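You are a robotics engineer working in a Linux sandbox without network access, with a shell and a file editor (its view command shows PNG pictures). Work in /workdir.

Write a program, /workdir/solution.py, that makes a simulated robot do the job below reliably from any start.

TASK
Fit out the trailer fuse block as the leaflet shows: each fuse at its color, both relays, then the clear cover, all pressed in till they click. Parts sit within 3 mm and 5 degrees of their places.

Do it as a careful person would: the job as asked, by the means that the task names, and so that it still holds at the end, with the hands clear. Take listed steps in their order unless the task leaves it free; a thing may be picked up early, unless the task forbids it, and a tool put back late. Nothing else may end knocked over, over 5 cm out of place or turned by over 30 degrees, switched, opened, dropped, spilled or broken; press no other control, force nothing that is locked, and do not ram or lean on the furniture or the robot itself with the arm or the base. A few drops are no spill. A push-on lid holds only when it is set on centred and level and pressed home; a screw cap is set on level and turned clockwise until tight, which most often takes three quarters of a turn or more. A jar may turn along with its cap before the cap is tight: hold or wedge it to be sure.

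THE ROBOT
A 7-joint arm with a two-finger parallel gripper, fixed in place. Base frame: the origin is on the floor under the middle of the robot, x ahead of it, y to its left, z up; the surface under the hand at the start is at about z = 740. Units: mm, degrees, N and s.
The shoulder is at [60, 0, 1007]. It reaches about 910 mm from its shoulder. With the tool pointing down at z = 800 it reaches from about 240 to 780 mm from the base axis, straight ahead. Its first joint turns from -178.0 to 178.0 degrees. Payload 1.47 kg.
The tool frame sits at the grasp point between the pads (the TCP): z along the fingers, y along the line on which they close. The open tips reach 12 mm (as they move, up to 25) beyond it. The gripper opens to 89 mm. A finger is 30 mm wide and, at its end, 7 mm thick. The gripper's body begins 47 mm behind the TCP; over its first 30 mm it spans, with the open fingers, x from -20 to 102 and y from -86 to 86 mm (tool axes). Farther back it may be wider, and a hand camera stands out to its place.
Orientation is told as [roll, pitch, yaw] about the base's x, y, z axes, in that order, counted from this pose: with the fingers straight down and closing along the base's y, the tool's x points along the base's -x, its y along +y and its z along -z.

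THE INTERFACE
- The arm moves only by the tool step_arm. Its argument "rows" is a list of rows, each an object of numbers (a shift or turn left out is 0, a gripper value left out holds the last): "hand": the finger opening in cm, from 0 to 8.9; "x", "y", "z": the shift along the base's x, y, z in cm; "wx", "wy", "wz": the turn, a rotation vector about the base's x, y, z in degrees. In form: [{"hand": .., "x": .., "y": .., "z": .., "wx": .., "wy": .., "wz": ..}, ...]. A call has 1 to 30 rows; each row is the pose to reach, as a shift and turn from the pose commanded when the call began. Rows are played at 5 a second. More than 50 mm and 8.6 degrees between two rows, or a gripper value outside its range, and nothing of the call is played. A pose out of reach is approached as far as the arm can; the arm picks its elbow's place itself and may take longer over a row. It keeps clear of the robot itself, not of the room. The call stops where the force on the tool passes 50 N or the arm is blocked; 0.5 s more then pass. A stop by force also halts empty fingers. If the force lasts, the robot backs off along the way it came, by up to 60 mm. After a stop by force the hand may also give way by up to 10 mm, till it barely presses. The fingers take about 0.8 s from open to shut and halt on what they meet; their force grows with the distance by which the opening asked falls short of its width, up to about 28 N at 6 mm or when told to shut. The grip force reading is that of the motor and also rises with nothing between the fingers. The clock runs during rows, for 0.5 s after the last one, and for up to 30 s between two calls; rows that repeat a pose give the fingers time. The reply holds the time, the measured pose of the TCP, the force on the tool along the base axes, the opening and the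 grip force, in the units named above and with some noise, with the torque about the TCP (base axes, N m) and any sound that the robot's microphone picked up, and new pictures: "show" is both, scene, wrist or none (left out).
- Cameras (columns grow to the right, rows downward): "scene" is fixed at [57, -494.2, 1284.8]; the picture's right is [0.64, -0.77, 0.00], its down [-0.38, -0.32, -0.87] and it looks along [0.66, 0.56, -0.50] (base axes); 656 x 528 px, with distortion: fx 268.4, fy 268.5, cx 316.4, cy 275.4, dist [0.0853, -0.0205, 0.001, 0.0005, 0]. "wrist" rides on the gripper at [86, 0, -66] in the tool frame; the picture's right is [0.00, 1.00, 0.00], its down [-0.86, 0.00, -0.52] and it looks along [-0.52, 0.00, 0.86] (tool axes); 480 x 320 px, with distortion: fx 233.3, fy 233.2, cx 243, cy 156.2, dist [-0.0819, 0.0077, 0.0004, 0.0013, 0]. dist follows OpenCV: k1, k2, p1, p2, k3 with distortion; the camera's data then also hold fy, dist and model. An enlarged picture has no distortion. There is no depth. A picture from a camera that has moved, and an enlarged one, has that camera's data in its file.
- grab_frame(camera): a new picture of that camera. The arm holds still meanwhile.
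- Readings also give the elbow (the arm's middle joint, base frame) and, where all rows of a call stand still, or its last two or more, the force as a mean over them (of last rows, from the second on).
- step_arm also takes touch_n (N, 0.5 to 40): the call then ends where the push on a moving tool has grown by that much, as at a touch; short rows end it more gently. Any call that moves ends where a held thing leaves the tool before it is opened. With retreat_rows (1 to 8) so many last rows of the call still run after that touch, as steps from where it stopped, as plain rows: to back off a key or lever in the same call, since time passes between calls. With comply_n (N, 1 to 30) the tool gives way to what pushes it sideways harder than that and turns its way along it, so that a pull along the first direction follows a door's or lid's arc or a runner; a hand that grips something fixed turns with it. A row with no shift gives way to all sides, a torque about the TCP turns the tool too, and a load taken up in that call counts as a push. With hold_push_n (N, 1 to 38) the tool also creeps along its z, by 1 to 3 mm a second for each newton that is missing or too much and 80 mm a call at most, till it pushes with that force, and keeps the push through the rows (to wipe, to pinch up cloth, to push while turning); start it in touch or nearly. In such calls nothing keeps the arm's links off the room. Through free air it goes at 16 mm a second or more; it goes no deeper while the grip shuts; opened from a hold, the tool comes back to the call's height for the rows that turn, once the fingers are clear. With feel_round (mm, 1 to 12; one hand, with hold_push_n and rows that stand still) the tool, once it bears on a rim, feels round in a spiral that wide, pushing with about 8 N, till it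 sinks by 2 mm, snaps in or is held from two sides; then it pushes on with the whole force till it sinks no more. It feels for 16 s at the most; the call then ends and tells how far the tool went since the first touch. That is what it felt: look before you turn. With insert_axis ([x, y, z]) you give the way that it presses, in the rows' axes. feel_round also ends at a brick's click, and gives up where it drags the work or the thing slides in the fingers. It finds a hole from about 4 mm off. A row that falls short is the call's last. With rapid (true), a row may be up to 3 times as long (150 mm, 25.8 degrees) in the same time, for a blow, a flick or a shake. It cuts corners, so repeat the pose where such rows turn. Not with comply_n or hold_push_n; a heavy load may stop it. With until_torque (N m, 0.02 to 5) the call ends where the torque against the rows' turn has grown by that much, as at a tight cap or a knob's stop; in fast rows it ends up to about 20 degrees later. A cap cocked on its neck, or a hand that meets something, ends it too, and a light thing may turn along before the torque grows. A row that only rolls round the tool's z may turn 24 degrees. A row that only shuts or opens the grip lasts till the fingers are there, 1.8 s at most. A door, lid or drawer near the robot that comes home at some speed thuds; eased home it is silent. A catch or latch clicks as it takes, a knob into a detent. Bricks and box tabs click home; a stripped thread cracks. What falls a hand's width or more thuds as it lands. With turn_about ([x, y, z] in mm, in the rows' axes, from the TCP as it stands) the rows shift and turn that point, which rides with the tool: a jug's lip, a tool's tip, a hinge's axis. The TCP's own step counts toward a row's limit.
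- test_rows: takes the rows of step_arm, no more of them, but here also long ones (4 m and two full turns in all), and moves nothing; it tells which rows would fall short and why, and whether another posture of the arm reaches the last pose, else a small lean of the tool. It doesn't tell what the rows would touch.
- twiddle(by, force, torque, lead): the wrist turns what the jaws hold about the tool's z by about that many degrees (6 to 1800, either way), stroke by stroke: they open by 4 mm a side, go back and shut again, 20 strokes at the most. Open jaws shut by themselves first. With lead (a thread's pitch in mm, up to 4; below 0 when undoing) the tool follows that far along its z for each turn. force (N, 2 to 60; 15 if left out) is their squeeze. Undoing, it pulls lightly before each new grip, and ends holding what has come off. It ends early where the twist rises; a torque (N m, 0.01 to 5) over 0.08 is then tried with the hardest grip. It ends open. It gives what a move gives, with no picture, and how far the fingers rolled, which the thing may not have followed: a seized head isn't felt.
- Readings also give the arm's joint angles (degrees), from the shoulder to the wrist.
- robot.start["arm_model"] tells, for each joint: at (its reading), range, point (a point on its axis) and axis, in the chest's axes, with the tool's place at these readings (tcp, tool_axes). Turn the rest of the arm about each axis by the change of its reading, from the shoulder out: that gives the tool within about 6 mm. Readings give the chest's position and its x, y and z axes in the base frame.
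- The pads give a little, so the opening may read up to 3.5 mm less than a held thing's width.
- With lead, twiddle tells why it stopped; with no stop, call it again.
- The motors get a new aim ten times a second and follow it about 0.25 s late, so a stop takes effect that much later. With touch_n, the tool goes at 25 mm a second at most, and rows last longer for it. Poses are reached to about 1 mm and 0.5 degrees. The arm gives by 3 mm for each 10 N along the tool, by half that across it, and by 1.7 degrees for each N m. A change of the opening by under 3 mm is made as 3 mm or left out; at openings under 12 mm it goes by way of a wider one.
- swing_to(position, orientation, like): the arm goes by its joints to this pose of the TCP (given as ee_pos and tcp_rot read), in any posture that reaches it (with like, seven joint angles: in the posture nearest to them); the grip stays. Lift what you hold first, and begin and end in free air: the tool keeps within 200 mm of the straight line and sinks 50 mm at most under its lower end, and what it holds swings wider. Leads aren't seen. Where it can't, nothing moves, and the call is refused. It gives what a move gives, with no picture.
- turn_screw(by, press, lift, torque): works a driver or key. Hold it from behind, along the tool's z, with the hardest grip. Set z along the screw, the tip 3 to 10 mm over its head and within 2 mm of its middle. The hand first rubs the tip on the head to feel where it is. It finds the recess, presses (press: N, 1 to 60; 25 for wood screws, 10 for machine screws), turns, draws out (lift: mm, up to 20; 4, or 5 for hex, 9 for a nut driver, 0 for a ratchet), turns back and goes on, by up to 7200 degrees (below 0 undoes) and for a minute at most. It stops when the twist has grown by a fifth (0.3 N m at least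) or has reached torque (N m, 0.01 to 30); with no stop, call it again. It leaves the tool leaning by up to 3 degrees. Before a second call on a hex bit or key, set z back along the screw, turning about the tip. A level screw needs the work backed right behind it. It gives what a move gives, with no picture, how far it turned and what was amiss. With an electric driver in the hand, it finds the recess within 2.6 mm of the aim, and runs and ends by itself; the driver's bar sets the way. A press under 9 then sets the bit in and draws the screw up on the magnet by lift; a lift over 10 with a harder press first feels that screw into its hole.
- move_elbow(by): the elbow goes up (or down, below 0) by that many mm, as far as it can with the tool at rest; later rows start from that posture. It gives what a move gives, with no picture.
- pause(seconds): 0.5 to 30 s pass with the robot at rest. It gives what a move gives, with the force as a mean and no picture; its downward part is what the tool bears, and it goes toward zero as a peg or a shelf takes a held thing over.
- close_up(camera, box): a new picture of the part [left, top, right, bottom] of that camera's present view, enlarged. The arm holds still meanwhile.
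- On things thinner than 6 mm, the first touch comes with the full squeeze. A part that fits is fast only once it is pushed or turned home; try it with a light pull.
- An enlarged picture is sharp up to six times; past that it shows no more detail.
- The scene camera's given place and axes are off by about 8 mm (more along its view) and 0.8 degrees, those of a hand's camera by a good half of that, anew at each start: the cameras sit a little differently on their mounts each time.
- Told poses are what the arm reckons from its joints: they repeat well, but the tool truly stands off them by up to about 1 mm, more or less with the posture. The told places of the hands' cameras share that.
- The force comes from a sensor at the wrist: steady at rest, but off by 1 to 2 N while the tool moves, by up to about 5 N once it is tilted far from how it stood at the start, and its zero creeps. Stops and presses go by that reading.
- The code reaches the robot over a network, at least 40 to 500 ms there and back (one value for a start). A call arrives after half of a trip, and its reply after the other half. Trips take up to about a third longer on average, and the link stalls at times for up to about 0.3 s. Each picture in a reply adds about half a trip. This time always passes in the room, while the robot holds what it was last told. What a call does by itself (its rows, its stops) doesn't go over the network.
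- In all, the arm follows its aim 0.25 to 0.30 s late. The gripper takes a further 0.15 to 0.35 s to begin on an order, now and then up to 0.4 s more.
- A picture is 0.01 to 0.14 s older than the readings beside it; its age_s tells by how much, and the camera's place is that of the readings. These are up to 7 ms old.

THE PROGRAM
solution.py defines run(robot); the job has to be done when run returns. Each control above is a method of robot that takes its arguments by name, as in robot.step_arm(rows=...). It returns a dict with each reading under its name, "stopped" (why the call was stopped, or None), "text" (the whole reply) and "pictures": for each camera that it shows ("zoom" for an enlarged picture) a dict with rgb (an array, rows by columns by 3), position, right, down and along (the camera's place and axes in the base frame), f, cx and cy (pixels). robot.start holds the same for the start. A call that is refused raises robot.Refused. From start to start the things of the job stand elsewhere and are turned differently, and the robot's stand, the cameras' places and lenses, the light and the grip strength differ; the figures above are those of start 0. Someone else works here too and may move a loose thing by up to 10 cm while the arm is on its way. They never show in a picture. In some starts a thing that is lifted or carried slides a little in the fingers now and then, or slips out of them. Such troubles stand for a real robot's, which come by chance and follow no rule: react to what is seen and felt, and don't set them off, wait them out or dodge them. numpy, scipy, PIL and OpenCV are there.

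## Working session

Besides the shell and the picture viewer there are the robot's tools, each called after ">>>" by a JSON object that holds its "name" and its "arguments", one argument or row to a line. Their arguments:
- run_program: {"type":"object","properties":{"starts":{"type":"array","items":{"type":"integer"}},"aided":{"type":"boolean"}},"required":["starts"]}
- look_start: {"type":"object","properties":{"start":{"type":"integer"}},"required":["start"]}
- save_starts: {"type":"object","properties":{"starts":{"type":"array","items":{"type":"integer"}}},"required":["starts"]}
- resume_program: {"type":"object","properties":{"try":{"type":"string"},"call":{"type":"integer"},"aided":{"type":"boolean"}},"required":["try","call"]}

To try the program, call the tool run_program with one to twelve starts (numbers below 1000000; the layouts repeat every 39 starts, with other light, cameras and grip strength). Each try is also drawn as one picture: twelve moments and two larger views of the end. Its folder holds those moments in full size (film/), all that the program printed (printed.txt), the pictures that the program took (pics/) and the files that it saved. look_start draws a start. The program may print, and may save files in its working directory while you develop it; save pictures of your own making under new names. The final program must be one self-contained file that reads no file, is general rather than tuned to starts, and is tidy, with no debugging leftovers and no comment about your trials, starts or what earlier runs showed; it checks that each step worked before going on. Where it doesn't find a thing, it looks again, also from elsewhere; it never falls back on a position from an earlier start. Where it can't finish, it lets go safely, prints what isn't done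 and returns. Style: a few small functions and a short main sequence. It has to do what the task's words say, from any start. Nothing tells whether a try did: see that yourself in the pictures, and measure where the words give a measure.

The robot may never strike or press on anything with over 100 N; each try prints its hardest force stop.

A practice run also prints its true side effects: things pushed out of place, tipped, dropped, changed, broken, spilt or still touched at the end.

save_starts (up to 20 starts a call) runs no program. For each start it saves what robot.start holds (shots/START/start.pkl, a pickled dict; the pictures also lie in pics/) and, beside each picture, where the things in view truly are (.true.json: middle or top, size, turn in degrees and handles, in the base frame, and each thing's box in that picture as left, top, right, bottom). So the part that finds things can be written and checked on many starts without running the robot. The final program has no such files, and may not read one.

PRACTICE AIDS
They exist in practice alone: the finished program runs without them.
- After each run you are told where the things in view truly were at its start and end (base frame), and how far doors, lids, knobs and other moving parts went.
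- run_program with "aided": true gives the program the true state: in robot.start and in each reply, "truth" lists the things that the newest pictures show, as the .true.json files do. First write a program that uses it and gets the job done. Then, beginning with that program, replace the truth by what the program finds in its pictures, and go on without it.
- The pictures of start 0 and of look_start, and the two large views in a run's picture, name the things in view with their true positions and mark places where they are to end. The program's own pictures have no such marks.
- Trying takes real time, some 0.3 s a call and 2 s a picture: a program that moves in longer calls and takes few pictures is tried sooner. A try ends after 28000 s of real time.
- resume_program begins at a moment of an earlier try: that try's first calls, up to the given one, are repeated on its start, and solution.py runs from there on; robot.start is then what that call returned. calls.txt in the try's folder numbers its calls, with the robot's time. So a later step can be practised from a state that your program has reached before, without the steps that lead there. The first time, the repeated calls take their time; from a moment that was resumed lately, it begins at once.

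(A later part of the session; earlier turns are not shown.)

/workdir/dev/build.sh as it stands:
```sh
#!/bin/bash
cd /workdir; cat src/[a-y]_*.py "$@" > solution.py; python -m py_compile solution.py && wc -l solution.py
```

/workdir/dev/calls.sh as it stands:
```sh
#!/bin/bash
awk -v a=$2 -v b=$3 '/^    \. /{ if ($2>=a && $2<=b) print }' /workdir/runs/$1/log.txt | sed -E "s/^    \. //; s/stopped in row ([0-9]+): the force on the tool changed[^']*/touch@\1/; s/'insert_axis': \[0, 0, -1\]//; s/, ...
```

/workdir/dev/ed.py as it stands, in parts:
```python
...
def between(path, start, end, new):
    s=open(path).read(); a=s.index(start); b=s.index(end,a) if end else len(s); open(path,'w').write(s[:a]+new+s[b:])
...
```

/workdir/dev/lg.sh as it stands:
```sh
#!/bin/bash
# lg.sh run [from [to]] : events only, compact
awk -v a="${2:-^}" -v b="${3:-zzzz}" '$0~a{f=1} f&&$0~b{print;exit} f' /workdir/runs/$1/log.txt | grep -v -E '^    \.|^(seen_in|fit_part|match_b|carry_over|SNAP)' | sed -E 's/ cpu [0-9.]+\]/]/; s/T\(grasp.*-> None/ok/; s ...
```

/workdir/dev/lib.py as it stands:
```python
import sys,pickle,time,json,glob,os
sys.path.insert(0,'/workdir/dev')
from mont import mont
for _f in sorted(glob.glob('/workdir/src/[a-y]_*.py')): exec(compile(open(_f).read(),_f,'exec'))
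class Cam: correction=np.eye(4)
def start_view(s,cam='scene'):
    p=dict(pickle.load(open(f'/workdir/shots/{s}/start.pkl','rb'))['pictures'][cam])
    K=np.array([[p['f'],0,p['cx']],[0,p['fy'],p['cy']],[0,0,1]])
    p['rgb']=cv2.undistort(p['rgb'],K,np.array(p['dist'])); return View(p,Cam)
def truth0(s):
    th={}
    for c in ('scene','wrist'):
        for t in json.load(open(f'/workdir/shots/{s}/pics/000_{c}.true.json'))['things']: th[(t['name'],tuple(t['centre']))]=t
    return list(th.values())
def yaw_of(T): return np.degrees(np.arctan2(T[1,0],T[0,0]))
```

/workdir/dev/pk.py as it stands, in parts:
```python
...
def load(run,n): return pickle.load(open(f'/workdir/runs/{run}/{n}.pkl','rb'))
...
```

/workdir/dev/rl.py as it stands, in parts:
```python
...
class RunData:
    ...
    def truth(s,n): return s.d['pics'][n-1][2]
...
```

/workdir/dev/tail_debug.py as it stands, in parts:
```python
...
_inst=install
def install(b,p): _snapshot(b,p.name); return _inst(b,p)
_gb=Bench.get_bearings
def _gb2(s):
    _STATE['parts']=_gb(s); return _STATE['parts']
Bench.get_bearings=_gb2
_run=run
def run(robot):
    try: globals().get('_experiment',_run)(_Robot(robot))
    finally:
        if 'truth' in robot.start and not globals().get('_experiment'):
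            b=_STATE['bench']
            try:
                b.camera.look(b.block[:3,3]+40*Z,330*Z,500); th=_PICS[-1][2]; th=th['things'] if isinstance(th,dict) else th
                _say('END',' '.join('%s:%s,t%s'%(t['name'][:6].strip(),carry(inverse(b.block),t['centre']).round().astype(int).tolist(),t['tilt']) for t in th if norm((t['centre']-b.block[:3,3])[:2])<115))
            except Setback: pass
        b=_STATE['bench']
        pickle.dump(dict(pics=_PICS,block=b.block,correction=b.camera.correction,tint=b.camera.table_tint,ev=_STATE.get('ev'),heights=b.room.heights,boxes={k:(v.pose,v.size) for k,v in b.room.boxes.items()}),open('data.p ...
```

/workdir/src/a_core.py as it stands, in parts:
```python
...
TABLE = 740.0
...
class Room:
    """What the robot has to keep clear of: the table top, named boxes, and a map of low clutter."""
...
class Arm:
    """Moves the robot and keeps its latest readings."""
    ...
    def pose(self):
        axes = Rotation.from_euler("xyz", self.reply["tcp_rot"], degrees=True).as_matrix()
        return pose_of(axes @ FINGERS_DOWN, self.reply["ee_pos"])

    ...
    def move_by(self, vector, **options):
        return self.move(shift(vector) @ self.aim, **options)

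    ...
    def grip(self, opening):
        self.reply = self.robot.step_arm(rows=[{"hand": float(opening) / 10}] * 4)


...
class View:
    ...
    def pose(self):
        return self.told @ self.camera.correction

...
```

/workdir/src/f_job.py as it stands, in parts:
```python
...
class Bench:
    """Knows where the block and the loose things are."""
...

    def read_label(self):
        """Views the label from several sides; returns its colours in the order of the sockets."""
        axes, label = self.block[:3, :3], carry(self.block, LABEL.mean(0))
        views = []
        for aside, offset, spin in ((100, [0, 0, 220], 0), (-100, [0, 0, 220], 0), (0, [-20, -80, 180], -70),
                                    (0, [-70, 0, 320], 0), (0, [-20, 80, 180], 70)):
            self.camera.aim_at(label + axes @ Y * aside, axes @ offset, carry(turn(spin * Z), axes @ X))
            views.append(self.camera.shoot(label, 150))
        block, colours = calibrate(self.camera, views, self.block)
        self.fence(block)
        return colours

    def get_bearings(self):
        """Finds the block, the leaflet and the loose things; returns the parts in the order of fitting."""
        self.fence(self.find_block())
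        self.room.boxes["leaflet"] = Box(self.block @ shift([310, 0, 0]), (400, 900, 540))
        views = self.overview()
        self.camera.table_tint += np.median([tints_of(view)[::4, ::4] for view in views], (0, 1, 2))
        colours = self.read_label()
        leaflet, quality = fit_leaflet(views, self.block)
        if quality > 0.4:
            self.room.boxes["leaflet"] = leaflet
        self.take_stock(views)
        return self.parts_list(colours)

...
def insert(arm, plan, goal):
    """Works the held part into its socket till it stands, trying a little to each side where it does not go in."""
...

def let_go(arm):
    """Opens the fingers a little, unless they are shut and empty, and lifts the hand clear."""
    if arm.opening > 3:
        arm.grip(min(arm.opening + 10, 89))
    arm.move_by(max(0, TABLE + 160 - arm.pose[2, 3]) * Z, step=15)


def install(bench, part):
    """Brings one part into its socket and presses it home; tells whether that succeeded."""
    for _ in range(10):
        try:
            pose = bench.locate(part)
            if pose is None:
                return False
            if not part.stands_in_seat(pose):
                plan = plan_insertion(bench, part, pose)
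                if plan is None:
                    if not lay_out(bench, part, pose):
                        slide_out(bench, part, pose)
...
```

```bash
cd /workdir && cat runs/021_start3/log.txt | cut -c1-260 | tail -32; ls runs/021_start3 runs/021_start3/film runs/018_start3/pics | head -60
```

```text
    . 1 swing  155.1 [597.3, 53.4, 930.0] [-18.5, 27.5, -156.2] F [0.2, 0.0, -0.3] w 0.0 [-6, 7, 4, 121, 43, 44, -61] 
    . 2 swing  156.1 [608.8, 75.2, 919.9] [-11.6, 23.8, -134.9] F [0.1, -0.2, -0.2] w 0.0 [-5, 14, 5, 112, 32, 50, -68] 
    . 3 swing  157.1 [606.7, 78.7, 896.6] [-9.4, 16.8, -121.7] F [0.2, -0.2, -0.1] w 0.0 [2, 19, 0, 106, 23, 56, -72] 
    . 4 swing  158.1 [614.3, 83.5, 864.5] [-6.6, 7.6, -108.2] F [0.1, -0.4, -0.4] w 0.0 [6, 26, -1, 100, 12, 58, -74] 
    . 5 swing  159.1 [644.0, 113.7, 839.9] [0.0, -0.1, -94.8] F [-0.2, -0.1, -0.7] w 0.0 [12, 32, -1, 95, 0, 53, -74] 
    . 6 step_  161.1 [643.9, 114.4, 840.4] [0.0, 0.0, -94.8] F [-0.1, -0.2, -0.1] w 40.6 [12, 32, -1, 95, 0, 53, -74] 
    . 7 step_ {'touch_n': 6} 163.7 [643.7, 114.4, 794.9] [0.0, 0.0, -94.8] F [-0.2, -0.1, 0.1] w 40.6 [12, 36, 0, 97, 0, 48, -74] 
    . 8 step_ {'touch_n': 3} 166.4 [643.4, 113.9, 783.9] [-0.1, 0.0, -94.8] F [0.1, -0.2, 0.1] w 40.6 [11, 37, 0, 97, 0, 46, -74] ['stopped in row 11: the force on the tool changed by as much as was asked; the commanded pose now lies on the r']
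touch_down P([643.6, 114.0, 785.2] r[133, 122, 0]) 4 3 -> -1.30 [pic 0 call 8 cpu 0.0]
    . 9 step_  167.4 [643.8, 114.0, 784.9] [0.0, 0.0, -94.8] F [0.2, -0.1, -0.3] w 40.6 [12, 37, 0, 97, 0, 47, -74] 
    . 10 step_  169.4 [643.9, 114.0, 784.9] [0.0, 0.0, -94.8] F [0.4, -0.2, 0.1] w 29.2 [11, 37, 0, 97, 0, 47, -74] 
   truth [('blue fuse', [644.0, 114.0, 765.0], 0, 85.0), ('fuse holder', [605.0, 133.0, 750.0], 0, -95.0)]
    . 11 step_  170.8 [640.9, 114.7, 794.0] [9.5, -0.1, -94.9] F [0.7, 0.1, 7.3] w 28.9 [14, 31, -2, 108, -3, 32, -71] 
   truth [('blue fuse', [644.0, 115.0, 774.0], 9, 85.0), ('fuse holder', [608.0, 133.0, 754.0], 7, -95.0)]
    . 12 step_  172.1 [634.5, 115.4, 799.7] [19.0, -0.1, -95.0] F [-2.1, -0.7, 13.2] w 29.2 [19, 27, -7, 118, -9, 17, -64] 
   truth [('blue fuse', [641.0, 115.0, 780.0], 18, 85.0), ('fuse holder', [607.0, 133.0, 756.0], 11, -96.0)]
    . 13 step_  173.4 [628.4, 115.8, 803.5] [28.9, -0.1, -95.1] F [-3.2, -1.2, 16.8] w 29.6 [32, 26, -21, 127, -17, 2, -53] 
   truth [('blue fuse', [638.0, 115.0, 785.0], 27, 84.0), ('fuse holder', [607.0, 133.0, 758.0], 14, -96.0)]
    . 14 step_  174.8 [623.6, 116.4, 804.3] [38.7, 0.1, -95.1] F [-2.8, 0.1, 18.7] w 30.0 [51, 32, -40, 133, -14, -15, -48] 
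   truth [('blue fuse', [637.0, 115.0, 786.0], 34, 84.0), ('fuse holder', [608.0, 133.0, 758.0], 14, -96.0)]
    . 15 step_  176.0 [618.3, 116.8, 803.8] [49.4, 0.0, -95.1] F [0.5, 0.0, 18.9] w 31.2 [63, 43, -49, 138, -3, -31, -47] 
   truth [('blue fuse', [636.0, 115.0, 787.0], 40, 84.0), ('fuse holder', [608.0, 133.0, 758.0], 13, -96.0)]
    . 16 step_  177.3 [614.1, 116.7, 802.6] [57.5, 0.0, -95.1] F [0.3, 0.6, 20.1] w 32.0 [67, 52, -50, 139, 7, -42, -46] 
   truth [('blue fuse', [635.0, 115.0, 787.0], 44, 84.0), ('fuse holder', [608.0, 133.0, 757.0], 13, -96.0)]
    . 17 step_  179.2 [611.8, 116.8, 815.8] [57.9, -0.3, -95.1] F [0.0, -0.3, -2.2] w 30.0 [69, 50, -51, 141, 7, -41, -47] 
   truth [('blue fuse', [635.0, 115.0, 800.0], 52, 84.0), ('purple fuse', [608.0, 150.0, 779.0], 22, -96.0), ('fuse holder', [613.0, 132.0, 766.0], 22, -96.0)]
runs/018_start3/pics:
000_scene.json
000_scene.png
000_wrist.json
000_wrist.png
006_zoom.json
006_zoom.png
009_zoom.json
009_zoom.png
014_zoom.json
014_zoom.png
017_zoom.json
017_zoom.png
022_zoom.json
022_zoom.png
027_zoom.json
027_zoom.png
030_zoom.json
030_zoom.png
035_zoom.json
035_zoom.png
040_zoom.json
040_zoom.png
043_zoom.json
043_zoom.png
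047_zoom.json
047_zoom.png
052_zoom.json
052_zoom.png
056_zoom.json
056_zoom.png
060_zoom.json
060_zoom.png
061_zoom.json
061_zoom.png
067_zoom.json
067_zoom.png
075_zoom.json
075_zoom.png
085_zoom.json
085_zoom.png
125_zoom.json
125_zoom.png
126_zoom.json
126_zoom.png
130_zoom.json
130_zoom.png
136_zoom.json
136_zoom.png
141_zoom.json
141_zoom.png
183_zoom.json
183_zoom.png
184_zoom.json
184_zoom.png
192_zoom.json
192_zoom.png
201_zoom.json
201_zoom.png
206_zoom.json
```

```bash
cd /workdir && dev/lg.sh 018_start3 'install green' | head -60; python3 - <<'E'
import json,glob
for s in (3,18,23,7,11,31):
    f=glob.glob(f'shots/{s}/pics/*scene*.true.json')[0]
    d=json.load(open(f)); th=d['things'] if isinstance(d,dict) else d
    print(s)
    for t in th:
        if 'fuse' in t['name']: print('  ',t['name'],t.get('centre'),t.get('size'),t.get('tilt'),t.get('yaw'))
E
```

```text
install green fuse -> True [p18 c100]
inspect blue fuse [643.5,109.7,755] -> P([643.6,114,771.5] r[0,0,-5]) [p22 c113]
plan_transfer -> T(grasp [-0.3,0,-7.7] z[-0.03,0,-1] w9 o21 q[10,33,0,92,0,57,16] q[-8,18,0,110,0,54,-8]) [p22 c113]
check_place blue fuse -> P([643.6,114,771.5] r[0,0,-5]) [p23 c117]
touch_down 0 3 -> -0.09 [p23 c120]
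pick_up -> P([-0.2,0,17.3] r[-180,0,3]) [p23 c121]
touch_down 0 4 -> 37.99 [p23 c128]
touch_down 0 4 -> 38.89 [p23 c131]
touch_down 0 4 -> 38.19 [p23 c134]
touch_down 0 4 -> 40.49 [p23 c137]
touch_down 0 4 -> 37.89 [p23 c140]
insert !! it does not go in
touch_down 10 3 -> 34.39 [p23 c148]
put_down blue fuse P([643.6,114,771.5] r[0,0,-5]) P([-0.2,0,17.3] r[-180,0,3]) -> 34.39 [p23 c148]
inspect blue fuse [449.2,-79.8,765] -> P([458.9,-81.5,767.3] r[3,23,-5]) [p27 c171]
plan_transfer -> T(grasp [0.1,-0,-7.7] z[0.02,-0,-1] w9 o21 q[-11,16,0,117,-1,69,-6] q[-8,16,0,114,0,49,-8]) [p27 c171]
check_place blue fuse -> P([458.9,-81.5,767.3] r[3,23,-5]) [p28 c175]
touch_down 0 3 -> -0.14 [p28 c178]
pick_up -> P([-0.5,0,17.3] r[-180,0,-2]) [p28 c179]
touch_down 0 4 -> 43.66 [p28 c186]
touch_down 0 4 -> 45.36 [p28 c189]
touch_down 0 4 -> 41.86 [p28 c192]
touch_down 0 4 -> 47.66 [p28 c195]
touch_down 0 4 -> 40.06 [p28 c198]
insert !! it does not go in
touch_down 10 3 -> 21.99 [p28 c207]
put_down blue fuse P([458.9,-81.5,767.3] r[3,23,-5]) P([-0.5,0,17.3] r[-180,0,-2]) -> 21.99 [p28 c207]
inspect blue fuse [429.9,161.3,765] -> P([436.5,166,764.4] r[-12,42,33]) [p32 c222]
plan_transfer -> T(grasp [0.1,0,-7.7] z[0.01,-0,-1] w9 o21 q[27,35,-1,93,-4,94,-7] q[-8,16,0,114,0,49,-8]) [p32 c222]
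check_place blue fuse -> P([436.5,166,764.4] r[-12,42,33]) [p33 c226]
touch_down 0 3 -> 0.55 [p33 c229]
pick_up -> P([0.3,0,17.8] r[-180,0,-1]) [p33 c230]
touch_down 0 4 -> 51.35 [p33 c238]
touch_down 0 4 -> 54.25 [p33 c241]
touch_down 0 4 -> 46.85 [p33 c244]
touch_down 0 4 -> 53.35 [p33 c247]
touch_down 0 4 -> 42.95 [p33 c250]
insert !! it does not go in
touch_down 10 3 -> 7.71 [p33 c260]
put_down blue fuse P([436.5,166,764.4] r[-12,42,33]) P([0.3,0,17.8] r[-180,0,-1]) -> 7.71 [p33 c260]
inspect blue fuse [368.8,-438.3,765] -> P([369.8,-436,763.3] r[-24,45,51]) [p37 c276]
plan_transfer -> T(grasp [2.6,0,-3.2] z[0.33,0,-0.94] w9 o21 q[-51,20,7,118,-46,47,-65] q[-6,7,-2,133,8,21,-15]) [p37 c276]
check_place blue fuse -> P([369.8,-436,763.3] r[-24,45,51]) [p38 c280]
touch_down 0 3 -> 0.22 [p38 c283]
pick_up -> P([-1.4,0,21.3] r[177,0,30]) [p38 c284]
touch_down 0 4 -> 53.83 [p38 c292]
touch_down 0 4 -> 55.73 [p38 c295]
touch_down 0 4 -> 48.03 [p38 c298]
touch_down 0 4 -> 52.63 [p38 c301]
touch_down 0 4 -> 43.73 [p38 c304]
insert !! it does not go in
touch_down 10 3 -> 3.49 [p38 c314]
put_down blue fuse P([369.8,-436,763.3] r[-24,45,51]) P([-1.4,0,21.3] r[177,0,30]) -> 3.49 [p38 c314]
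inspect blue fuse [470,160.6,765] -> P([471.1,160.3,762.6] r[-8,56,14]) [p42 c330]
plan_transfer -> T(grasp [2.9,0,-2.6] z[0.38,0,-0.93] w9 o21 q[20,34,0,92,2,88,4] q[-3,6,-5,136,12,17,-18]) [p42 c330]
check_place blue fuse -> P([471.1,160.3,762.6] r[-8,56,14]) [p43 c335]
touch_down 0 3 -> 0.15 [p43 c338]
pick_up -> P([-1.7,0,21.7] r[-176,0,-34]) [p43 c339]
touch_down 0 4 -> 56.82 [p43 c347]
touch_down 0 4 -> 57.92 [p43 c350]
3
   red fuse [500.0, 321.0, 744.0] [9.0, 29.0, 34.0] 90 176.0
   yellow fuse [716.0, 263.0, 744.0] [9.0, 29.0, 34.0] 90 -79.0
   green fuse [425.0, 64.0, 744.0] [9.0, 29.0, 34.0] 90 134.0
   orange fuse [514.0, 88.0, 744.0] [9.0, 29.0, 34.0] 90 130.0
   blue fuse [645.0, 114.0, 765.0] [9.0, 29.0, 34.0] 0 85.0
   fuse block cover [655.0, -448.0, 765.0] [227.0, 59.0, 51.0] 0 -83.0
   purple fuse [608.0, 150.0, 765.0] [9.0, 29.0, 34.0] 0 -95.0
   fuse holder [606.0, 133.0, 750.0] [220.0, 70.0, 20.0] 0 -95.0
18
   red fuse [559.0, 135.0, 765.0] [9.0, 29.0, 34.0] 0 90.0
   yellow fuse [688.0, 40.0, 744.0] [9.0, 29.0, 34.0] 90 -94.0
   green fuse [458.0, -31.0, 744.0] [9.0, 29.0, 34.0] 90 -160.0
   orange fuse [661.0, -59.0, 744.0] [9.0, 29.0, 34.0] 90 163.0
   blue fuse [400.0, -172.0, 744.0] [9.0, 29.0, 34.0] 90 -144.0
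   fuse block cover [655.0, -515.0, 765.0] [227.0, 59.0, 51.0] 0 -83.0
   purple fuse [590.0, 68.0, 765.0] [9.0, 29.0, 34.0] 0 -90.0
   fuse holder [590.0, 50.0, 750.0] [220.0, 70.0, 20.0] 0 -90.0
23
   red fuse [417.0, 391.0, 744.0] [9.0, 29.0, 34.0] 90 -132.0
   yellow fuse [598.0, 321.0, 765.0] [9.0, 29.0, 34.0] 0 -89.0
   green fuse [508.0, 304.0, 744.0] [9.0, 29.0, 34.0] 90 118.0
   orange fuse [398.0, 213.0, 744.0] [9.0, 29.0, 34.0] 90 -112.0
   blue fuse [452.0, 72.0, 744.0] [9.0, 29.0, 34.0] 90 52.0
   fuse block cover [729.0, -354.0, 765.0] [227.0, 59.0, 51.0] 0 -102.0
7
   red fuse [755.0, 193.0, 744.0] [9.0, 29.0, 34.0] 90 89.0
   yellow fuse [655.0, 68.0, 744.0] [9.0, 29.0, 34.0] 90 -179.0
   green fuse [540.0, 83.0, 765.0] [9.0, 29.0, 34.0] 0 -90.0
   orange fuse [303.0, 21.0, 744.0] [9.0, 29.0, 34.0] 90 -74.0
   blue fuse [476.0, -5.0, 744.0] [9.0, 29.0, 34.0] 90 -138.0
   fuse block cover [691.0, -544.0, 765.0] [227.0, 59.0, 51.0] 0 3.0
   purple fuse [540.0, 118.0, 765.0] [9.0, 29.0, 34.0] 0 -90.0
   fuse holder [540.0, 100.0, 750.0] [220.0, 70.0, 20.0] 0 -90.0
11
   red fuse [432.0, 162.0, 744.0] [9.0, 29.0, 34.0] 90 27.0
   yellow fuse [454.0, 253.0, 744.0] [9.0, 29.0, 34.0] 90 69.0
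   green fuse [364.0, -22.0, 744.0] [9.0, 29.0, 34.0] 90 -157.0
   orange fuse [570.0, -5.0, 765.0] [9.0, 29.0, 34.0] 0 -99.0
   blue fuse [479.0, -44.0, 744.0] [9.0, 29.0, 34.0] 90 19.0
   fuse block cover [689.0, -518.0, 765.0] [227.0, 59.0, 51.0] 0 -95.0
   purple fuse [581.0, 64.0, 765.0] [9.0, 29.0, 34.0] 0 -99.0
   fuse holder [578.0, 47.0, 750.0] [220.0, 70.0, 20.0] 0 -99.0
31
   red fuse [639.0, 329.0, 744.0] [9.0, 29.0, 34.0] 90 102.0
   yellow fuse [469.0, 365.0, 744.0] [9.0, 29.0, 34.0] 90 -171.0
   green fuse [645.0, 162.0, 744.0] [9.0, 29.0, 34.0] 90 -103.0
   orange fuse [540.0, 248.0, 765.0] [9.0, 29.0, 34.0] 0 -90.0
   blue fuse [350.0, 93.0, 744.0] [9.0, 29.0, 34.0] 90 -119.0
   fuse block cover [653.0, -283.0, 765.0] [227.0, 59.0, 51.0] 0 74.0
   purple fuse [540.0, 318.0, 765.0] [9.0, 29.0, 34.0] 0 -90.0
   fuse holder [540.0, 300.0, 750.0] [220.0, 70.0, 20.0] 0 -90.0
```

```bash
cd /workdir && python3 - <<'E'
import cv2,numpy as np
ims=[cv2.imread(f'runs/018_start3/pics/{n}_zoom.png') for n in ('125','126','130','136')]
ims=[cv2.resize(i,(640,int(640*i.shape[0]/i.shape[1]))) for i in ims]
cv2.imwrite('pics/m.png',np.vstack([np.hstack(ims[:2]),np.hstack(ims[2:])]))
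print([i.shape for i in ims])
E
```

```text
[(426, 640, 3), (426, 640, 3), (426, 640, 3), (426, 640, 3)]
```

View /workdir/pics/m.png

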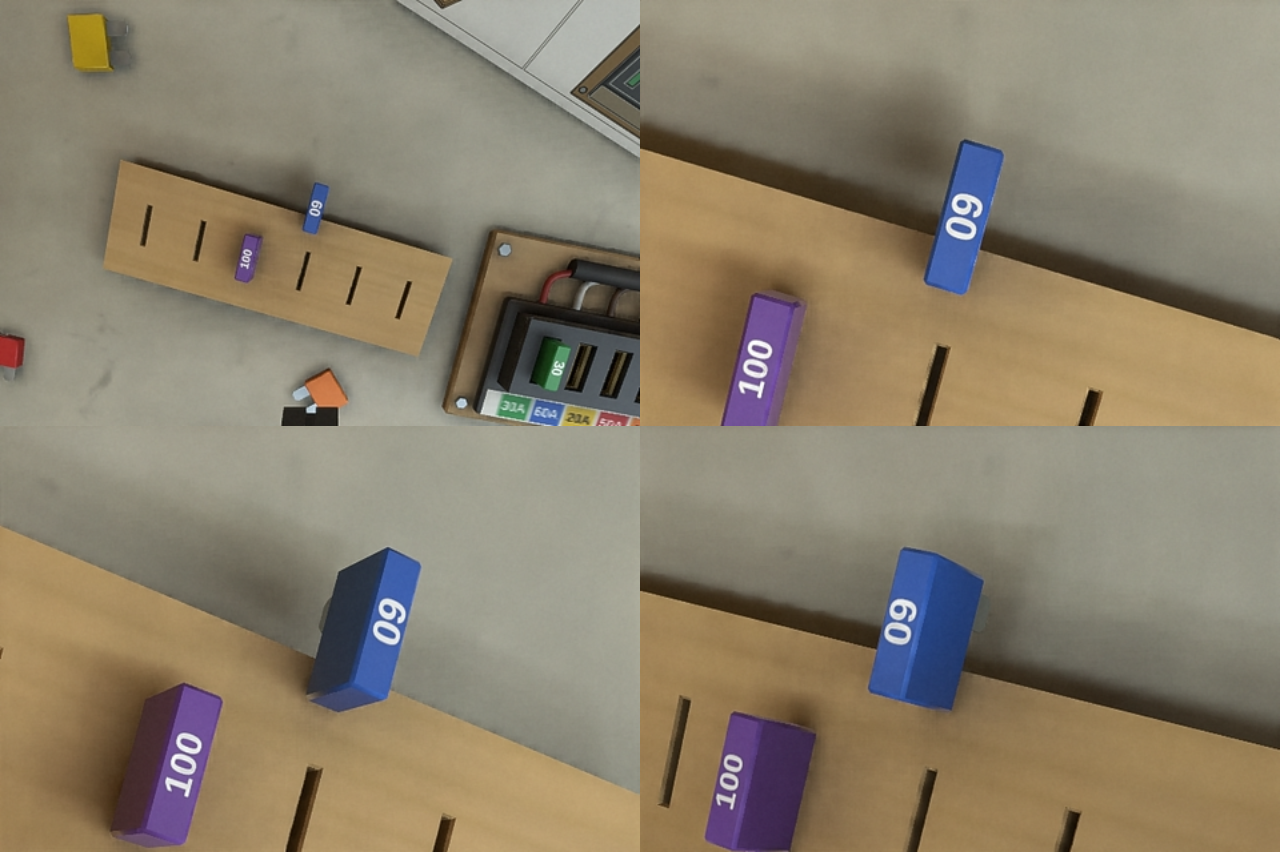

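```bash
cd /workdir && python3 - <<'E'
import sys; sys.path.insert(0,'dev'); from ed import *
sub(F,'''    def read_label(self):''','''    def read_label(self, rise):''')
sub(F,'''label + axes @ Y * aside, axes @ offset, carry''','''label + axes @ Y * aside, axes @ offset + rise * Z, carry''')
sub(F,'''    def get_bearings(self):
        """Finds the block, the leaflet and the loose things; returns the parts in the order of fitting."""''','''    def get_bearings(self, rise):
        """Finds the block, the leaflet and the loose things; returns the parts in the order of fitting."""''')
sub(F,'self.read_label()','self.read_label(rise)')
between(F,'def let_go(arm):','def install','''def let_go(arm):
    """Opens the fingers a little, unless they are shut and empty, and lifts the hand clear."""
    if arm.opening > 3:
        arm.grip(min(arm.opening + 10, 89))
    arm.move_by(max(0, TABLE + 160 - arm.pose[2, 3]) * Z, step=15)


def survey(bench):
    """The parts to fit, in their order; None if the block and its label cannot be made out."""
    for rise in (0, 50, 100):
        try:
            return bench.get_bearings(rise)
        except Setback as setback:
            print(f"Looking again: {setback}")
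    return None


''')
between(F,'def run(robot):',None,'''def run(robot):
    bench = Bench(Arm(robot, Room()))
    parts = survey(bench)
    if parts is None:
        print("Not done: nothing is fitted, as the fuse block was not found.")
        return
    while parts and install(bench, parts[0]):
        parts = parts[1:]
    let_go(bench.arm)
    print("Not done: " + ", ".join(part.name for part in parts) if parts else "The fuse block is fitted out.")
''')
sub(T,'''def _gb2(s):
    _STATE['parts']=_gb(s)''','''def _gb2(s,*a):
    _STATE['parts']=_gb(s,*a)''')
E
dev/build.sh dev/tail_debug.py
```

```text
1350 solution.py
```

>>> {"name": "run_program", "arguments": {
  "starts": [6,7,8,26],
  "aided": true
}}

```text
start 6: the program ran to its end; ended at 1133 s after 688 calls; force stops 0; side effects: none; picture: runs/022_start6/film.png
truly, at the start (base frame, mm): red fuse middle [270.0, 449.0, 744.0], turned 75.0 degrees; yellow fuse middle [184.0, 593.0, 744.0], turned -6.0 degrees; green fuse middle [301.0, 392.0, 744.0], turned -40.0 degrees; orange fuse middle [362.0, 330.0, 744.0], turned -115.0 degrees; blue fuse middle [372.0, 518.0, 744.0], turned -20.0 degrees; relay middle [568.0, 243.0, 752.0], turned -124.0 degrees; relay middle [533.0, 127.0, 752.0], turned 179.0 degrees; fuse block cover middle [865.0, 200.0, 765.0], turned -52.0 degrees
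truly, at the end (base frame, mm): red fuse middle [566.0, 396.0, 785.0], turned -45.0 degrees; yellow fuse middle [549.0, 413.0, 786.0], turned -45.0 degrees; green fuse middle [515.0, 447.0, 786.0], turned 135.0 degrees; orange fuse middle [583.0, 379.0, 785.0], turned -45.0 degrees; blue fuse middle [532.0, 430.0, 786.0], turned -45.0 degrees; relay middle [640.0, 322.0, 789.0], turned -45.0 degrees; relay middle [609.0, 352.0, 789.0], turned 135.0 degrees; fuse block cover middle [941.0, 156.0, 765.0], turned -56.0 degrees; relay holder middle [732.0, 194.0, 750.0], turned -45.0 degrees; purple fuse middle [369.0, 606.0, 765.0], turned -45.0 degrees; fuse holder middle [382.0, 594.0, 750.0], turned -45.0 degrees; leaflet middle [824.0, 576.0, 873.0], turned -59.0 degrees
red fuse: the held thing left the tool; the commanded pose is now the measured one
relay 2: the held thing left the tool; the commanded pose is now the measured one
cover: the fingers stand 48 mm apart
cover: it is out of reach
cover: it is out of reach
cover: it is out of reach
cover: it is out of reach
cover: it is out of reach
cover: it is out of reach
cover: it is out of reach
cover: it is out of reach
cover: it is out of reach
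Not done: cover

start 7: the program ran to its end; ended at 1524 s after 863 calls; force stops 2, the hardest at 62 N; side effects: none; picture: runs/022_start7/film.png
truly, at the start (base frame, mm): red fuse middle [755.0, 193.0, 744.0], turned 89.0 degrees; yellow fuse middle [655.0, 68.0, 744.0], turned -179.0 degrees; green fuse middle [540.0, 83.0, 765.0], turned -90.0 degrees; orange fuse middle [303.0, 21.0, 744.0], turned -74.0 degrees; blue fuse middle [476.0, -5.0, 744.0], turned -138.0 degrees; relay middle [623.0, -421.0, 752.0], turned -113.0 degrees; relay middle [449.0, -549.0, 752.0], turned 120.0 degrees; fuse block cover middle [691.0, -544.0, 765.0], turned 3.0 degrees; purple fuse middle [540.0, 118.0, 765.0], turned -90.0 degrees; fuse holder middle [540.0, 100.0, 750.0], turned -90.0 degrees
truly, at the end (base frame, mm): red fuse middle [530.0, -170.0, 785.0], turned -90.0 degrees; yellow fuse middle [530.0, -146.0, 786.0], turned -90.0 degrees; green fuse middle [530.0, -98.0, 785.0], turned -90.0 degrees; orange fuse middle [530.0, -194.0, 785.0], turned -90.0 degrees; blue fuse middle [530.0, -122.0, 785.0], turned -90.0 degrees; relay middle [530.0, -232.0, 789.0], turned -90.0 degrees; relay middle [530.0, -275.0, 789.0], turned -90.0 degrees; fuse block cover middle [530.0, -190.0, 790.0], turned 90.0 degrees; relay holder middle [505.0, -429.0, 750.0], turned -90.0 degrees; purple fuse middle [540.0, 118.0, 765.0], turned -90.0 degrees; fuse holder middle [540.0, 100.0, 750.0], turned -90.0 degrees; leaflet middle [835.0, -89.0, 873.0], turned -87.0 degrees
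blue fuse: the fingers stand 0 mm apart
cover: the held thing left the tool; the commanded pose is now the measured one
cover: it did not click home
cover: no place to look from
Not done: cover

start 8: the program ran to its end; ended at 1164 s after 666 calls; force stops 1, the hardest at 54 N; side effects: none; picture: runs/022_start8/film.png
truly, at the start (base frame, mm): red fuse middle [357.0, 89.0, 744.0], turned -78.0 degrees; yellow fuse middle [481.0, 113.0, 744.0], turned 43.0 degrees; green fuse middle [537.0, 52.0, 744.0], turned 78.0 degrees; orange fuse middle [542.0, -47.0, 750.0], turned 98.0 degrees; blue fuse middle [358.0, -45.0, 744.0], turned 152.0 degrees; relay middle [375.0, -349.0, 752.0], turned -35.0 degrees; relay middle [346.0, -416.0, 752.0], turned 34.0 degrees; fuse block cover middle [621.0, -509.0, 765.0], turned -79.0 degrees; relay holder middle [505.0, -430.0, 750.0], turned -90.0 degrees; leaflet middle [791.0, -310.0, 873.0], turned -91.0 degrees
truly, at the end (base frame, mm): red fuse middle [530.0, -170.0, 785.0], turned -90.0 degrees; yellow fuse middle [530.0, -146.0, 786.0], turned -90.0 degrees; green fuse middle [530.0, -98.0, 785.0], turned -90.0 degrees; orange fuse middle [530.0, -194.0, 785.0], turned -90.0 degrees; blue fuse middle [531.0, -122.0, 786.0], turned -90.0 degrees; relay middle [530.0, -275.0, 789.0], turned -90.0 degrees; relay middle [530.0, -232.0, 789.0], turned -90.0 degrees; fuse block cover middle [530.0, -190.0, 790.0], turned -90.0 degrees; relay holder middle [504.0, -430.0, 750.0], turned -89.0 degrees; leaflet middle [791.0, -310.0, 873.0], turned -91.0 degrees; purple fuse middle [575.0, 134.0, 765.0], turned -78.0 degrees; fuse holder middle [579.0, 117.0, 750.0], turned -78.0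 degrees
blue fuse: something lies in its way
orange fuse: the held thing left the tool; the commanded pose is now the measured one
cover: the held thing left the tool; the commanded pose is now the measured one
The fuse block is fitted out.

start 26: the program ran to its end; ended at 1302 s after 803 calls; force stops 1, the hardest at 50 N; side effects: none; picture: runs/022_start26/film.png
truly, at the start (base frame, mm): red fuse middle [494.0, 411.0, 744.0], turned -20.0 degrees; yellow fuse middle [454.0, 300.0, 744.0], turned -140.0 degrees; green fuse middle [412.0, 109.0, 744.0], turned -47.0 degrees; orange fuse middle [321.0, 81.0, 744.0], turned -41.0 degrees; blue fuse middle [473.0, 192.0, 744.0], turned -2.0 degrees; relay middle [396.0, -209.0, 768.0], turned -98.0 degrees; relay middle [423.0, -374.0, 752.0], turned 67.0 degrees; fuse block cover middle [564.0, -373.0, 765.0], turned -96.0 degrees; purple fuse middle [540.0, 218.0, 765.0], turned -90.0 degrees; fuse holder middle [540.0, 200.0, 750.0], turned -90.0 degrees; leaflet middle [744.0, 36.0, 873.0], turned -86.0 degrees
truly, at the end (base frame, mm): red fuse middle [530.0, -70.0, 785.0], turned 90.0 degrees; yellow fuse middle [530.0, -46.0, 786.0], turned 90.0 degrees; green fuse middle [531.0, 2.0, 786.0], turned -90.0 degrees; orange fuse middle [530.0, -94.0, 786.0], turned -90.0 degrees; blue fuse middle [530.0, -22.0, 786.0], turned -90.0 degrees; relay middle [530.0, -132.0, 789.0], turned -90.0 degrees; relay middle [530.0, -175.0, 789.0], turned 90.0 degrees; fuse block cover middle [530.0, -90.0, 790.0], turned -90.0 degrees; relay holder middle [392.0, -235.0, 750.0], turned -98.0 degrees; leaflet middle [744.0, 36.0, 873.0], turned -86.0 degrees; purple fuse middle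 [540.0, 218.0, 765.0], turned -90.0 degrees; fuse holder middle [540.0, 200.0, 750.0], turned -90.0 degrees
yellow fuse: the held thing left the tool; the commanded pose is now the measured one
red fuse: the held thing left the tool; the commanded pose is now the measured one
orange fuse: it is no longer where it was
orange fuse: the held thing left the tool; the commanded pose is now the measured one
relay 2: stopped in row 7: the held thing left the tool; the commanded pose is now the measured one
The fuse block is fitted out.
```

```bash
cd /workdir; W=230 dev/lg.sh 022_start6 'install relay 2' | head -30; echo; W=230 dev/lg.sh 022_start7 'install relay 2' | head -40; grep END runs/022_*/log.txt
```

```text
install relay 2 -> True [p71 c543]
fit_cover -> (P([864.6,198.7,765.5] r[0,0,38]),0.57) [p75 c554]
inspect cover [865.2,198.2,765.5] -> P([864.6,198.7,765.5] r[0,0,38]) [p75 c554]
plan_transfer -> None [p75 c554]
plan_transfer -> T(grasp [0,-0.4,-6.5] z[0,-0.03,-1] w59 o71 q[46,3,-1,136,-3,40,-88] q[37,39,0,78,-2,62,-97]) [p75 c554]
plan_transfer -> T(grasp [1.3,-2.8,-2.8] z[0.39,-0.24,-0.89] w59 o87 q[15,67,0,43,-5,42,72] q[36,22,2,109,11,75,-99]) [p75 c554]
plan_transfer -> T(grasp [-0,0.4,-6.5] z[-0,0.03,-1] w59 o71 q[46,3,-1,136,-3,40,-88] q[37,39,0,78,-2,62,-97]) [p75 c554]
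touch_down 0 3 -> 1.97 [p75 c559]
pick_up !! the fingers stand 48 mm apart
lay_out !! the fingers stand 48 mm apart
fit_cover -> (P([940.9,153.8,765.5] r[0,0,34]),0.55) [p80 c576]
inspect cover [864.6,198.7,765.5] -> P([940.9,153.8,765.5] r[0,0,34]) [p80 c576]
plan_transfer -> None [p80 c576]
plan_transfer -> T(grasp [-0,0.4,-6.5] z[-0,0.03,-1] w59 o71 q[42,4,-1,136,-3,40,-92] q[37,39,0,78,-2,62,-97]) [p80 c576]
plan_transfer -> None [p80 c576]
plan_transfer -> T(grasp [0,-0.4,-6.5] z[0,-0.03,-1] w59 o71 q[33,5,0,134,-3,40,-100] q[37,39,0,78,-2,62,-97]) [p80 c576]
plan_transfer -> None [p80 c576]
plan_transfer -> T(grasp [0,-0.4,-6.5] z[0,-0.03,-1] w59 o71 q[37,4,-1,136,-3,40,-96] q[37,39,0,78,-2,62,-97]) [p80 c576]
plan_transfer -> None [p80 c576]
plan_transfer -> T(grasp [0,-0.4,-6.5] z[0,-0.03,-1] w59 o71 q[54,4,-1,135,-3,41,-80] q[37,39,0,78,-2,62,-97]) [p80 c576]
plan_transfer -> None [p80 c576]
lay_out cover P([940.9,153.8,765.5] r[0,0,34]) -> False [p80 c576]
plan_slide -> None [p80 c576]
slide_out !! it is out of reach
fit_cover -> (P([940.9,153.8,765.5] r[0,0,34]),0.54) [p84 c589]
inspect cover [940.9,153.8,765.5] -> P([940.9,153.8,765.5] r[0,0,34]) [p84 c589]
plan_transfer -> None [p84 c589]
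plan_transfer -> T(grasp [0,-0.4,-6.5] z[0,-0.03,-1] w59 o71 q[54,4,-1,135,-3,41,-80] q[37,39,0,78,-2,62,-97]) [p84 c589]
plan_transfer -> None [p84 c589]
plan_transfer -> T(grasp [-0,0.4,-6.5] z[-0,0.03,-1] w59 o71 q[37,4,-1,136,-3,40,-96] q[37,39,0,78,-2,62,-97]) [p84 c589]

install relay 2 -> True [p79 c634]
fit_cover -> (P([691.4,-546.9,765.5] r[0,0,92]),0.51) [p83 c646]
inspect cover [690.3,-546.6,765.5] -> P([691.4,-546.9,765.5] r[0,0,92]) [p83 c646]
plan_transfer -> T(grasp [-0,16.7,4.9] z[-0,-0.72,-0.69] w59 o71 q[-55,66,11,50,40,43,100] q[-40,39,0,83,33,91,40]) [p83 c646]
touch_down 0 3 -> -0.33 [p83 c652]
pick_up -> P([-8.3,0,40.6] r[-100,-100,43]) [p83 c653]
fit_cover -> (P([649.4,-499.1,765.5] r[0,0,104]),0.54) [p87 c669]
inspect cover [658.9,-503.7,765] -> P([649.4,-499.1,765.5] r[0,0,104]) [p87 c669]
plan_transfer -> T(grasp [-0,-5.7,1] z[0,-0.5,-0.87] w59 o71 q[-50,62,7,50,24,56,-73] q[-29,26,-6,99,28,74,-136]) [p87 c669]
touch_down 0 3 -> -0.22 [p87 c675]
pick_up -> P([-5.6,0,23.1] r[-110,110,-30]) [p87 c676]
touch_down 0 4 -> 0.80 [p87 c685]
insert ok [p87 c688]
touch_down 3 3 -> 2.20 [p87 c694]
touch_down 3 3 -> 2.00 [p87 c703]
press_home !! it did not click home
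inspect cover [531.4,-191.8,765] -> None [p88 c709]
inspect cover [692.5,-549,775] -> None [p89 c714]
REFUSED swing_to [-77,-51,16,143,35,79,-71] it found no way there; nothing moved
REFUSED swing_to [-88,-54,21,142,40,83,-76] it found no way there; nothing moved
REFUSED swing_to [-88,-54,21,142,40,83,-76] it found no way there; nothing moved
REFUSED swing_to [-88,-54,21,142,40,83,-76] it found no way there; nothing moved
REFUSED swing_to [-82,-50,18,135,30,87,-72] it found no way there; nothing moved
REFUSED swing_to [-78,-53,7,141,26,74,-87] it found no way there; nothing moved
REFUSED swing_to [-87,-43,8,139,38,76,-64] it found no way there; nothing moved
REFUSED swing_to [-83,-38,0,128,29,87,-86] it found no way there; nothing moved
REFUSED swing_to [-69,-44,-1,145,36,73,-83] it found no way there; nothing moved
REFUSED swing_to [-83,-46,8,142,41,76,-97] it found no way there; nothing moved
REFUSED swing_to [-83,-43,2,147,45,84,-82] it found no way there; nothing moved
install cover -> False [p112 c852]
REFUSED swing_to [-70,-47,19,141,22,82,-35] it found no way there; nothing moved
END red fu:[-1,21,45],t0 yellow:[-2,45,46],t0 green:[-2,93,45],t0 orange:[-1,-3,45],t0 blue f:[-2,69,45],t0 relay:[-1,-41,49],t0 relay:[-1,-84,49],t0 fuse b:[-1,1,50],t0
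runs/022_start26/log.txt:END red fu:[0, 20, 45],t0 yellow:[0, 44, 46],t0 green:[1, 92, 46],t0 orange:[0, -4, 46],t0 blue f:[0, 68, 46],t0 relay:[0, -42, 49],t0 relay:[0, -85, 49],t0 fuse b:[0, 0, 50],t0
runs/022_start6/log.txt:END red fu:[2, 20, 45],t0 yellow:[2, 44, 46],t0 green:[2, 92, 46],t0 orange:[2, -4, 45],t0 blue f:[2, 68, 46],t0 relay:[2, -84, 49],t0 relay:[1, -41, 49],t0
runs/022_start7/log.txt:END red fu:[-1, 21, 45],t0 yellow:[-2, 45, 46],t0 green:[-2, 93, 45],t0 orange:[-1, -3, 45],t0 blue f:[-2, 69, 45],t0 relay:[-1, -41, 49],t0 relay:[-1, -84, 49],t0 fuse b:[-1, 1, 50],t0
runs/022_start8/log.txt:END red fu:[1, 20, 45],t0 yellow:[1, 44, 46],t0 green:[1, 92, 45],t0 orange:[1, -4, 45],t0 blue f:[2, 68, 46],t0 relay:[1, -85, 49],t0 relay:[1, -42, 49],t0 fuse b:[1, 0, 50],t0
```

View /workdir/runs/022_start6/film.png

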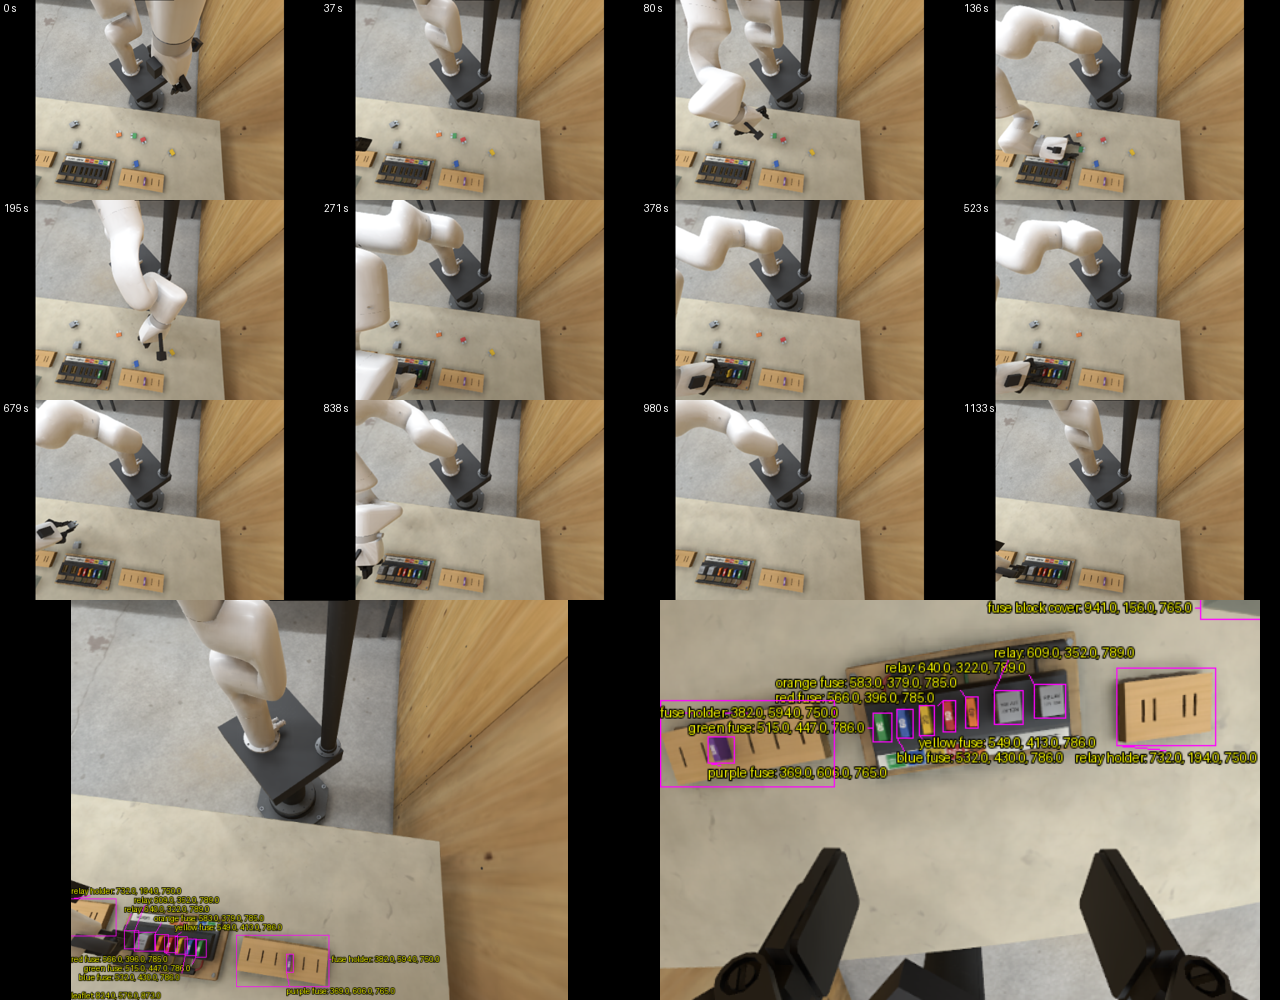

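```bash
cd /workdir && dev/calls.sh 022_start6 554 565; echo; dev/calls.sh 022_start7 683 710; python3 - <<'E'
import sys; sys.path.insert(0,'dev')
from rl import *
r=RunData('022_start6')
for n in range(72,81):
    th=r.truth(n); th=th['things'] if isinstance(th,dict) else th
    print(n,[(t['centre'],t['yaw']) for t in th if 'cover' in t['name']])
print(r.block)
E
```

```text
555 swing  884.2 [855.8,196.2,839.9] [-24.6,12.8,122.4] F [-0.6,-0.4,0.7] w 0.0  
556  886.5 [855.8,196.2,840.0] [-24.6,12.8,122.4] F [-0.3,-0.4,0.2] w 86.0  
557  887.5 [855.8,196.2,840.0] [-24.6,12.8,122.4] F [-0.3,-0.3,0.3] w 86.0  
558 {touch_n: 6} 890.1 [855.1,195.8,795.0] [-24.6,12.8,122.4] F [-0.2,0.1,0.2] w 86.0  
559 {touch_n: 3} 892.9 [856.1,196.2,786.8] [-25.0,12.7,122.4] F [-0.7,-0.1,1.4] w 86.4  [touch@8]
560  895.3 [859.6,199.3,802.2] [-27.0,12.8,122.3] F [-4.4,0.2,13.5] w 48.4  
561  898.2 [860.6,199.0,804.9] [-27.3,13.0,122.4] F [-0.2,0.1,-0.3] w 58.8  
562  900.5 [856.0,196.0,882.1] [-25.0,12.8,122.4] F [-0.1,0.3,0.0] w 58.8  
563 swing  902.7 [772.4,174.8,1040.9] [0.2,22.3,-165.8] F [0.0,-0.3,-0.1] w 58.8  
564  903.8 [772.6,175.0,1041.1] [0.2,22.3,-165.9] F [-0.1,-0.1,-0.4] w 58.8  

683  1249.5 [531.4,-198.7,869.7] [0.0,29.8,-90.2] F [-0.6,1.1,-0.4] w 58.4  
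684 {touch_n: 7} 1252.6 [531.4,-198.6,824.7] [-0.1,29.8,-90.2] F [-1.2,0.9,0.0] w 58.4  
685 {touch_n: 4} 1255.0 [531.5,-198.7,815.6] [0.0,29.7,-90.1] F [-0.6,1.3,0.4] w 58.4  
686 {hold_push_n: 10,comply_n: 1.5,} 1257.9 [531.5,-198.5,815.2] [0.3,29.5,-90.0] F [-1.0,1.2,9.0] w 58.4  
687 {hold_push_n: 16,comply_n: 1.5,} 1260.8 [531.3,-198.3,814.0] [0.3,29.6,-90.0] F [-1.1,2.3,16.5] w 58.4  [heard: snap]
688 {hold_push_n: 1.5,comply_n: 1.5,} 1263.6 [531.3,-198.3,814.0] [0.3,29.6,-90.0] F [1.4,0.4,-1.5] w 58.4  
689  1265.9 [531.3,-198.3,814.0] [0.3,29.6,-90.0] F [-0.5,1.2,0.6] w 70.8  
690  1267.7 [531.5,-198.3,869.8] [0.5,29.5,-89.9] F [-0.6,1.4,0.2] w 70.8  
691  1270.2 [531.6,-198.2,869.6] [0.5,29.5,-89.9] F [-1.0,1.2,0.3] w 0.0  
692 swing  1273.5 [531.2,-192.1,894.9] [0.1,0.1,179.8] F [-0.8,1.3,0.3] w 0.0  
693 {touch_n: 6} 1276.5 [531.0,-192.0,849.7] [0.1,0.1,179.8] F [-0.8,1.1,0.7] w 0.0  
694 {touch_n: 3} 1278.8 [531.1,-191.8,842.0] [0.1,0.1,179.8] F [-0.3,0.8,0.8] w 0.0  [touch@8]
695 {hold_push_n: 16,comply_n: 1.5,} 1281.6 [531.1,-191.8,841.6] [0.1,0.5,179.8] F [-1.7,1.3,15.3] w 0.0  
696 {hold_push_n: 22,comply_n: 1.5,} 1284.5 [531.1,-191.7,841.5] [0.4,0.5,179.8] F [-2.6,1.1,22.6] w 0.0  
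697 {hold_push_n: 28,comply_n: 1.5,} 1287.4 [531.1,-191.6,841.5] [0.6,0.5,179.8] F [-2.0,1.4,27.8] w 0.0  
698 {hold_push_n: 34,comply_n: 1.5,} 1290.3 [531.0,-191.8,841.3] [0.5,0.4,179.8] F [-1.5,1.7,33.2] w 0.0  
699 {hold_push_n: 38,comply_n: 1.5,} 1293.2 [531.0,-191.7,841.3] [0.6,0.5,179.8] F [-1.9,1.6,37.8] w 0.0  
700 {hold_push_n: 38,comply_n: 1.5,} 1296.1 [531.0,-191.8,841.3] [0.4,0.3,179.8] F [-0.6,0.4,36.8] w 0.0  
701  1297.3 [531.0,-191.8,841.5] [0.4,0.3,179.8] F [8.2,-2.8,19.9] w 0.0  
702 {touch_n: 6} 1298.6 [531.1,-191.9,841.5] [0.2,0.2,179.8] F [6.5,-3.6,21.6] w 0.0  
703 {touch_n: 3} 1300.0 [530.8,-191.7,841.8] [0.2,0.2,179.9] F [-1.9,1.6,2.1] w 0.0  [touch@3]
704  1301.4 [530.8,-192.3,896.2] [0.2,0.2,179.9] F [-0.7,1.1,0.3] w 0.0  
705  1302.7 [531.1,-191.2,900.1] [0.2,0.2,179.9] F [-0.7,1.1,0.5] w 0.0  
706 swing  1304.2 [506.6,-182.4,980.9] [1.5,8.2,169.0] F [-0.8,1.0,0.6] w 0.0  
707 swing  1305.7 [470.6,-168.2,1047.4] [-0.1,16.3,157.9] F [-0.8,0.9,0.8] w 0.0  
708  1307.0 [470.8,-168.1,1047.1] [-0.1,16.2,158.0] F [-0.8,1.1,0.6] w 0.0  
710 swing  1309.8 [549.0,-265.5,1081.7] [0.3,18.1,151.7] F [-1.1,1.1,0.7] w 0.0  
72 [([865.0, 200.0, 765.0], -52.0)]
73 [([865.0, 200.0, 765.0], -52.0)]
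74 [([865.0, 200.0, 765.0], -52.0)]
75 [([865.0, 200.0, 765.0], -52.0)]
76 [([941.0, 156.0, 765.0], -56.0)]
77 [([941.0, 156.0, 765.0], -56.0)]
78 [([941.0, 156.0, 765.0], -56.0)]
79 [([941.0, 156.0, 765.0], -56.0)]
80 [([941.0, 156.0, 765.0], -56.0)]
[[ 7.08069794e-01 -7.06142455e-01  0.00000000e+00  5.79114303e+02]
 [ 7.06142455e-01  7.08069794e-01  0.00000000e+00  3.80340871e+02]
 [ 0.00000000e+00  0.00000000e+00  1.00000000e+00  7.40000000e+02]
 [ 0.00000000e+00  0.00000000e+00  0.00000000e+00  1.00000000e+00]]
```

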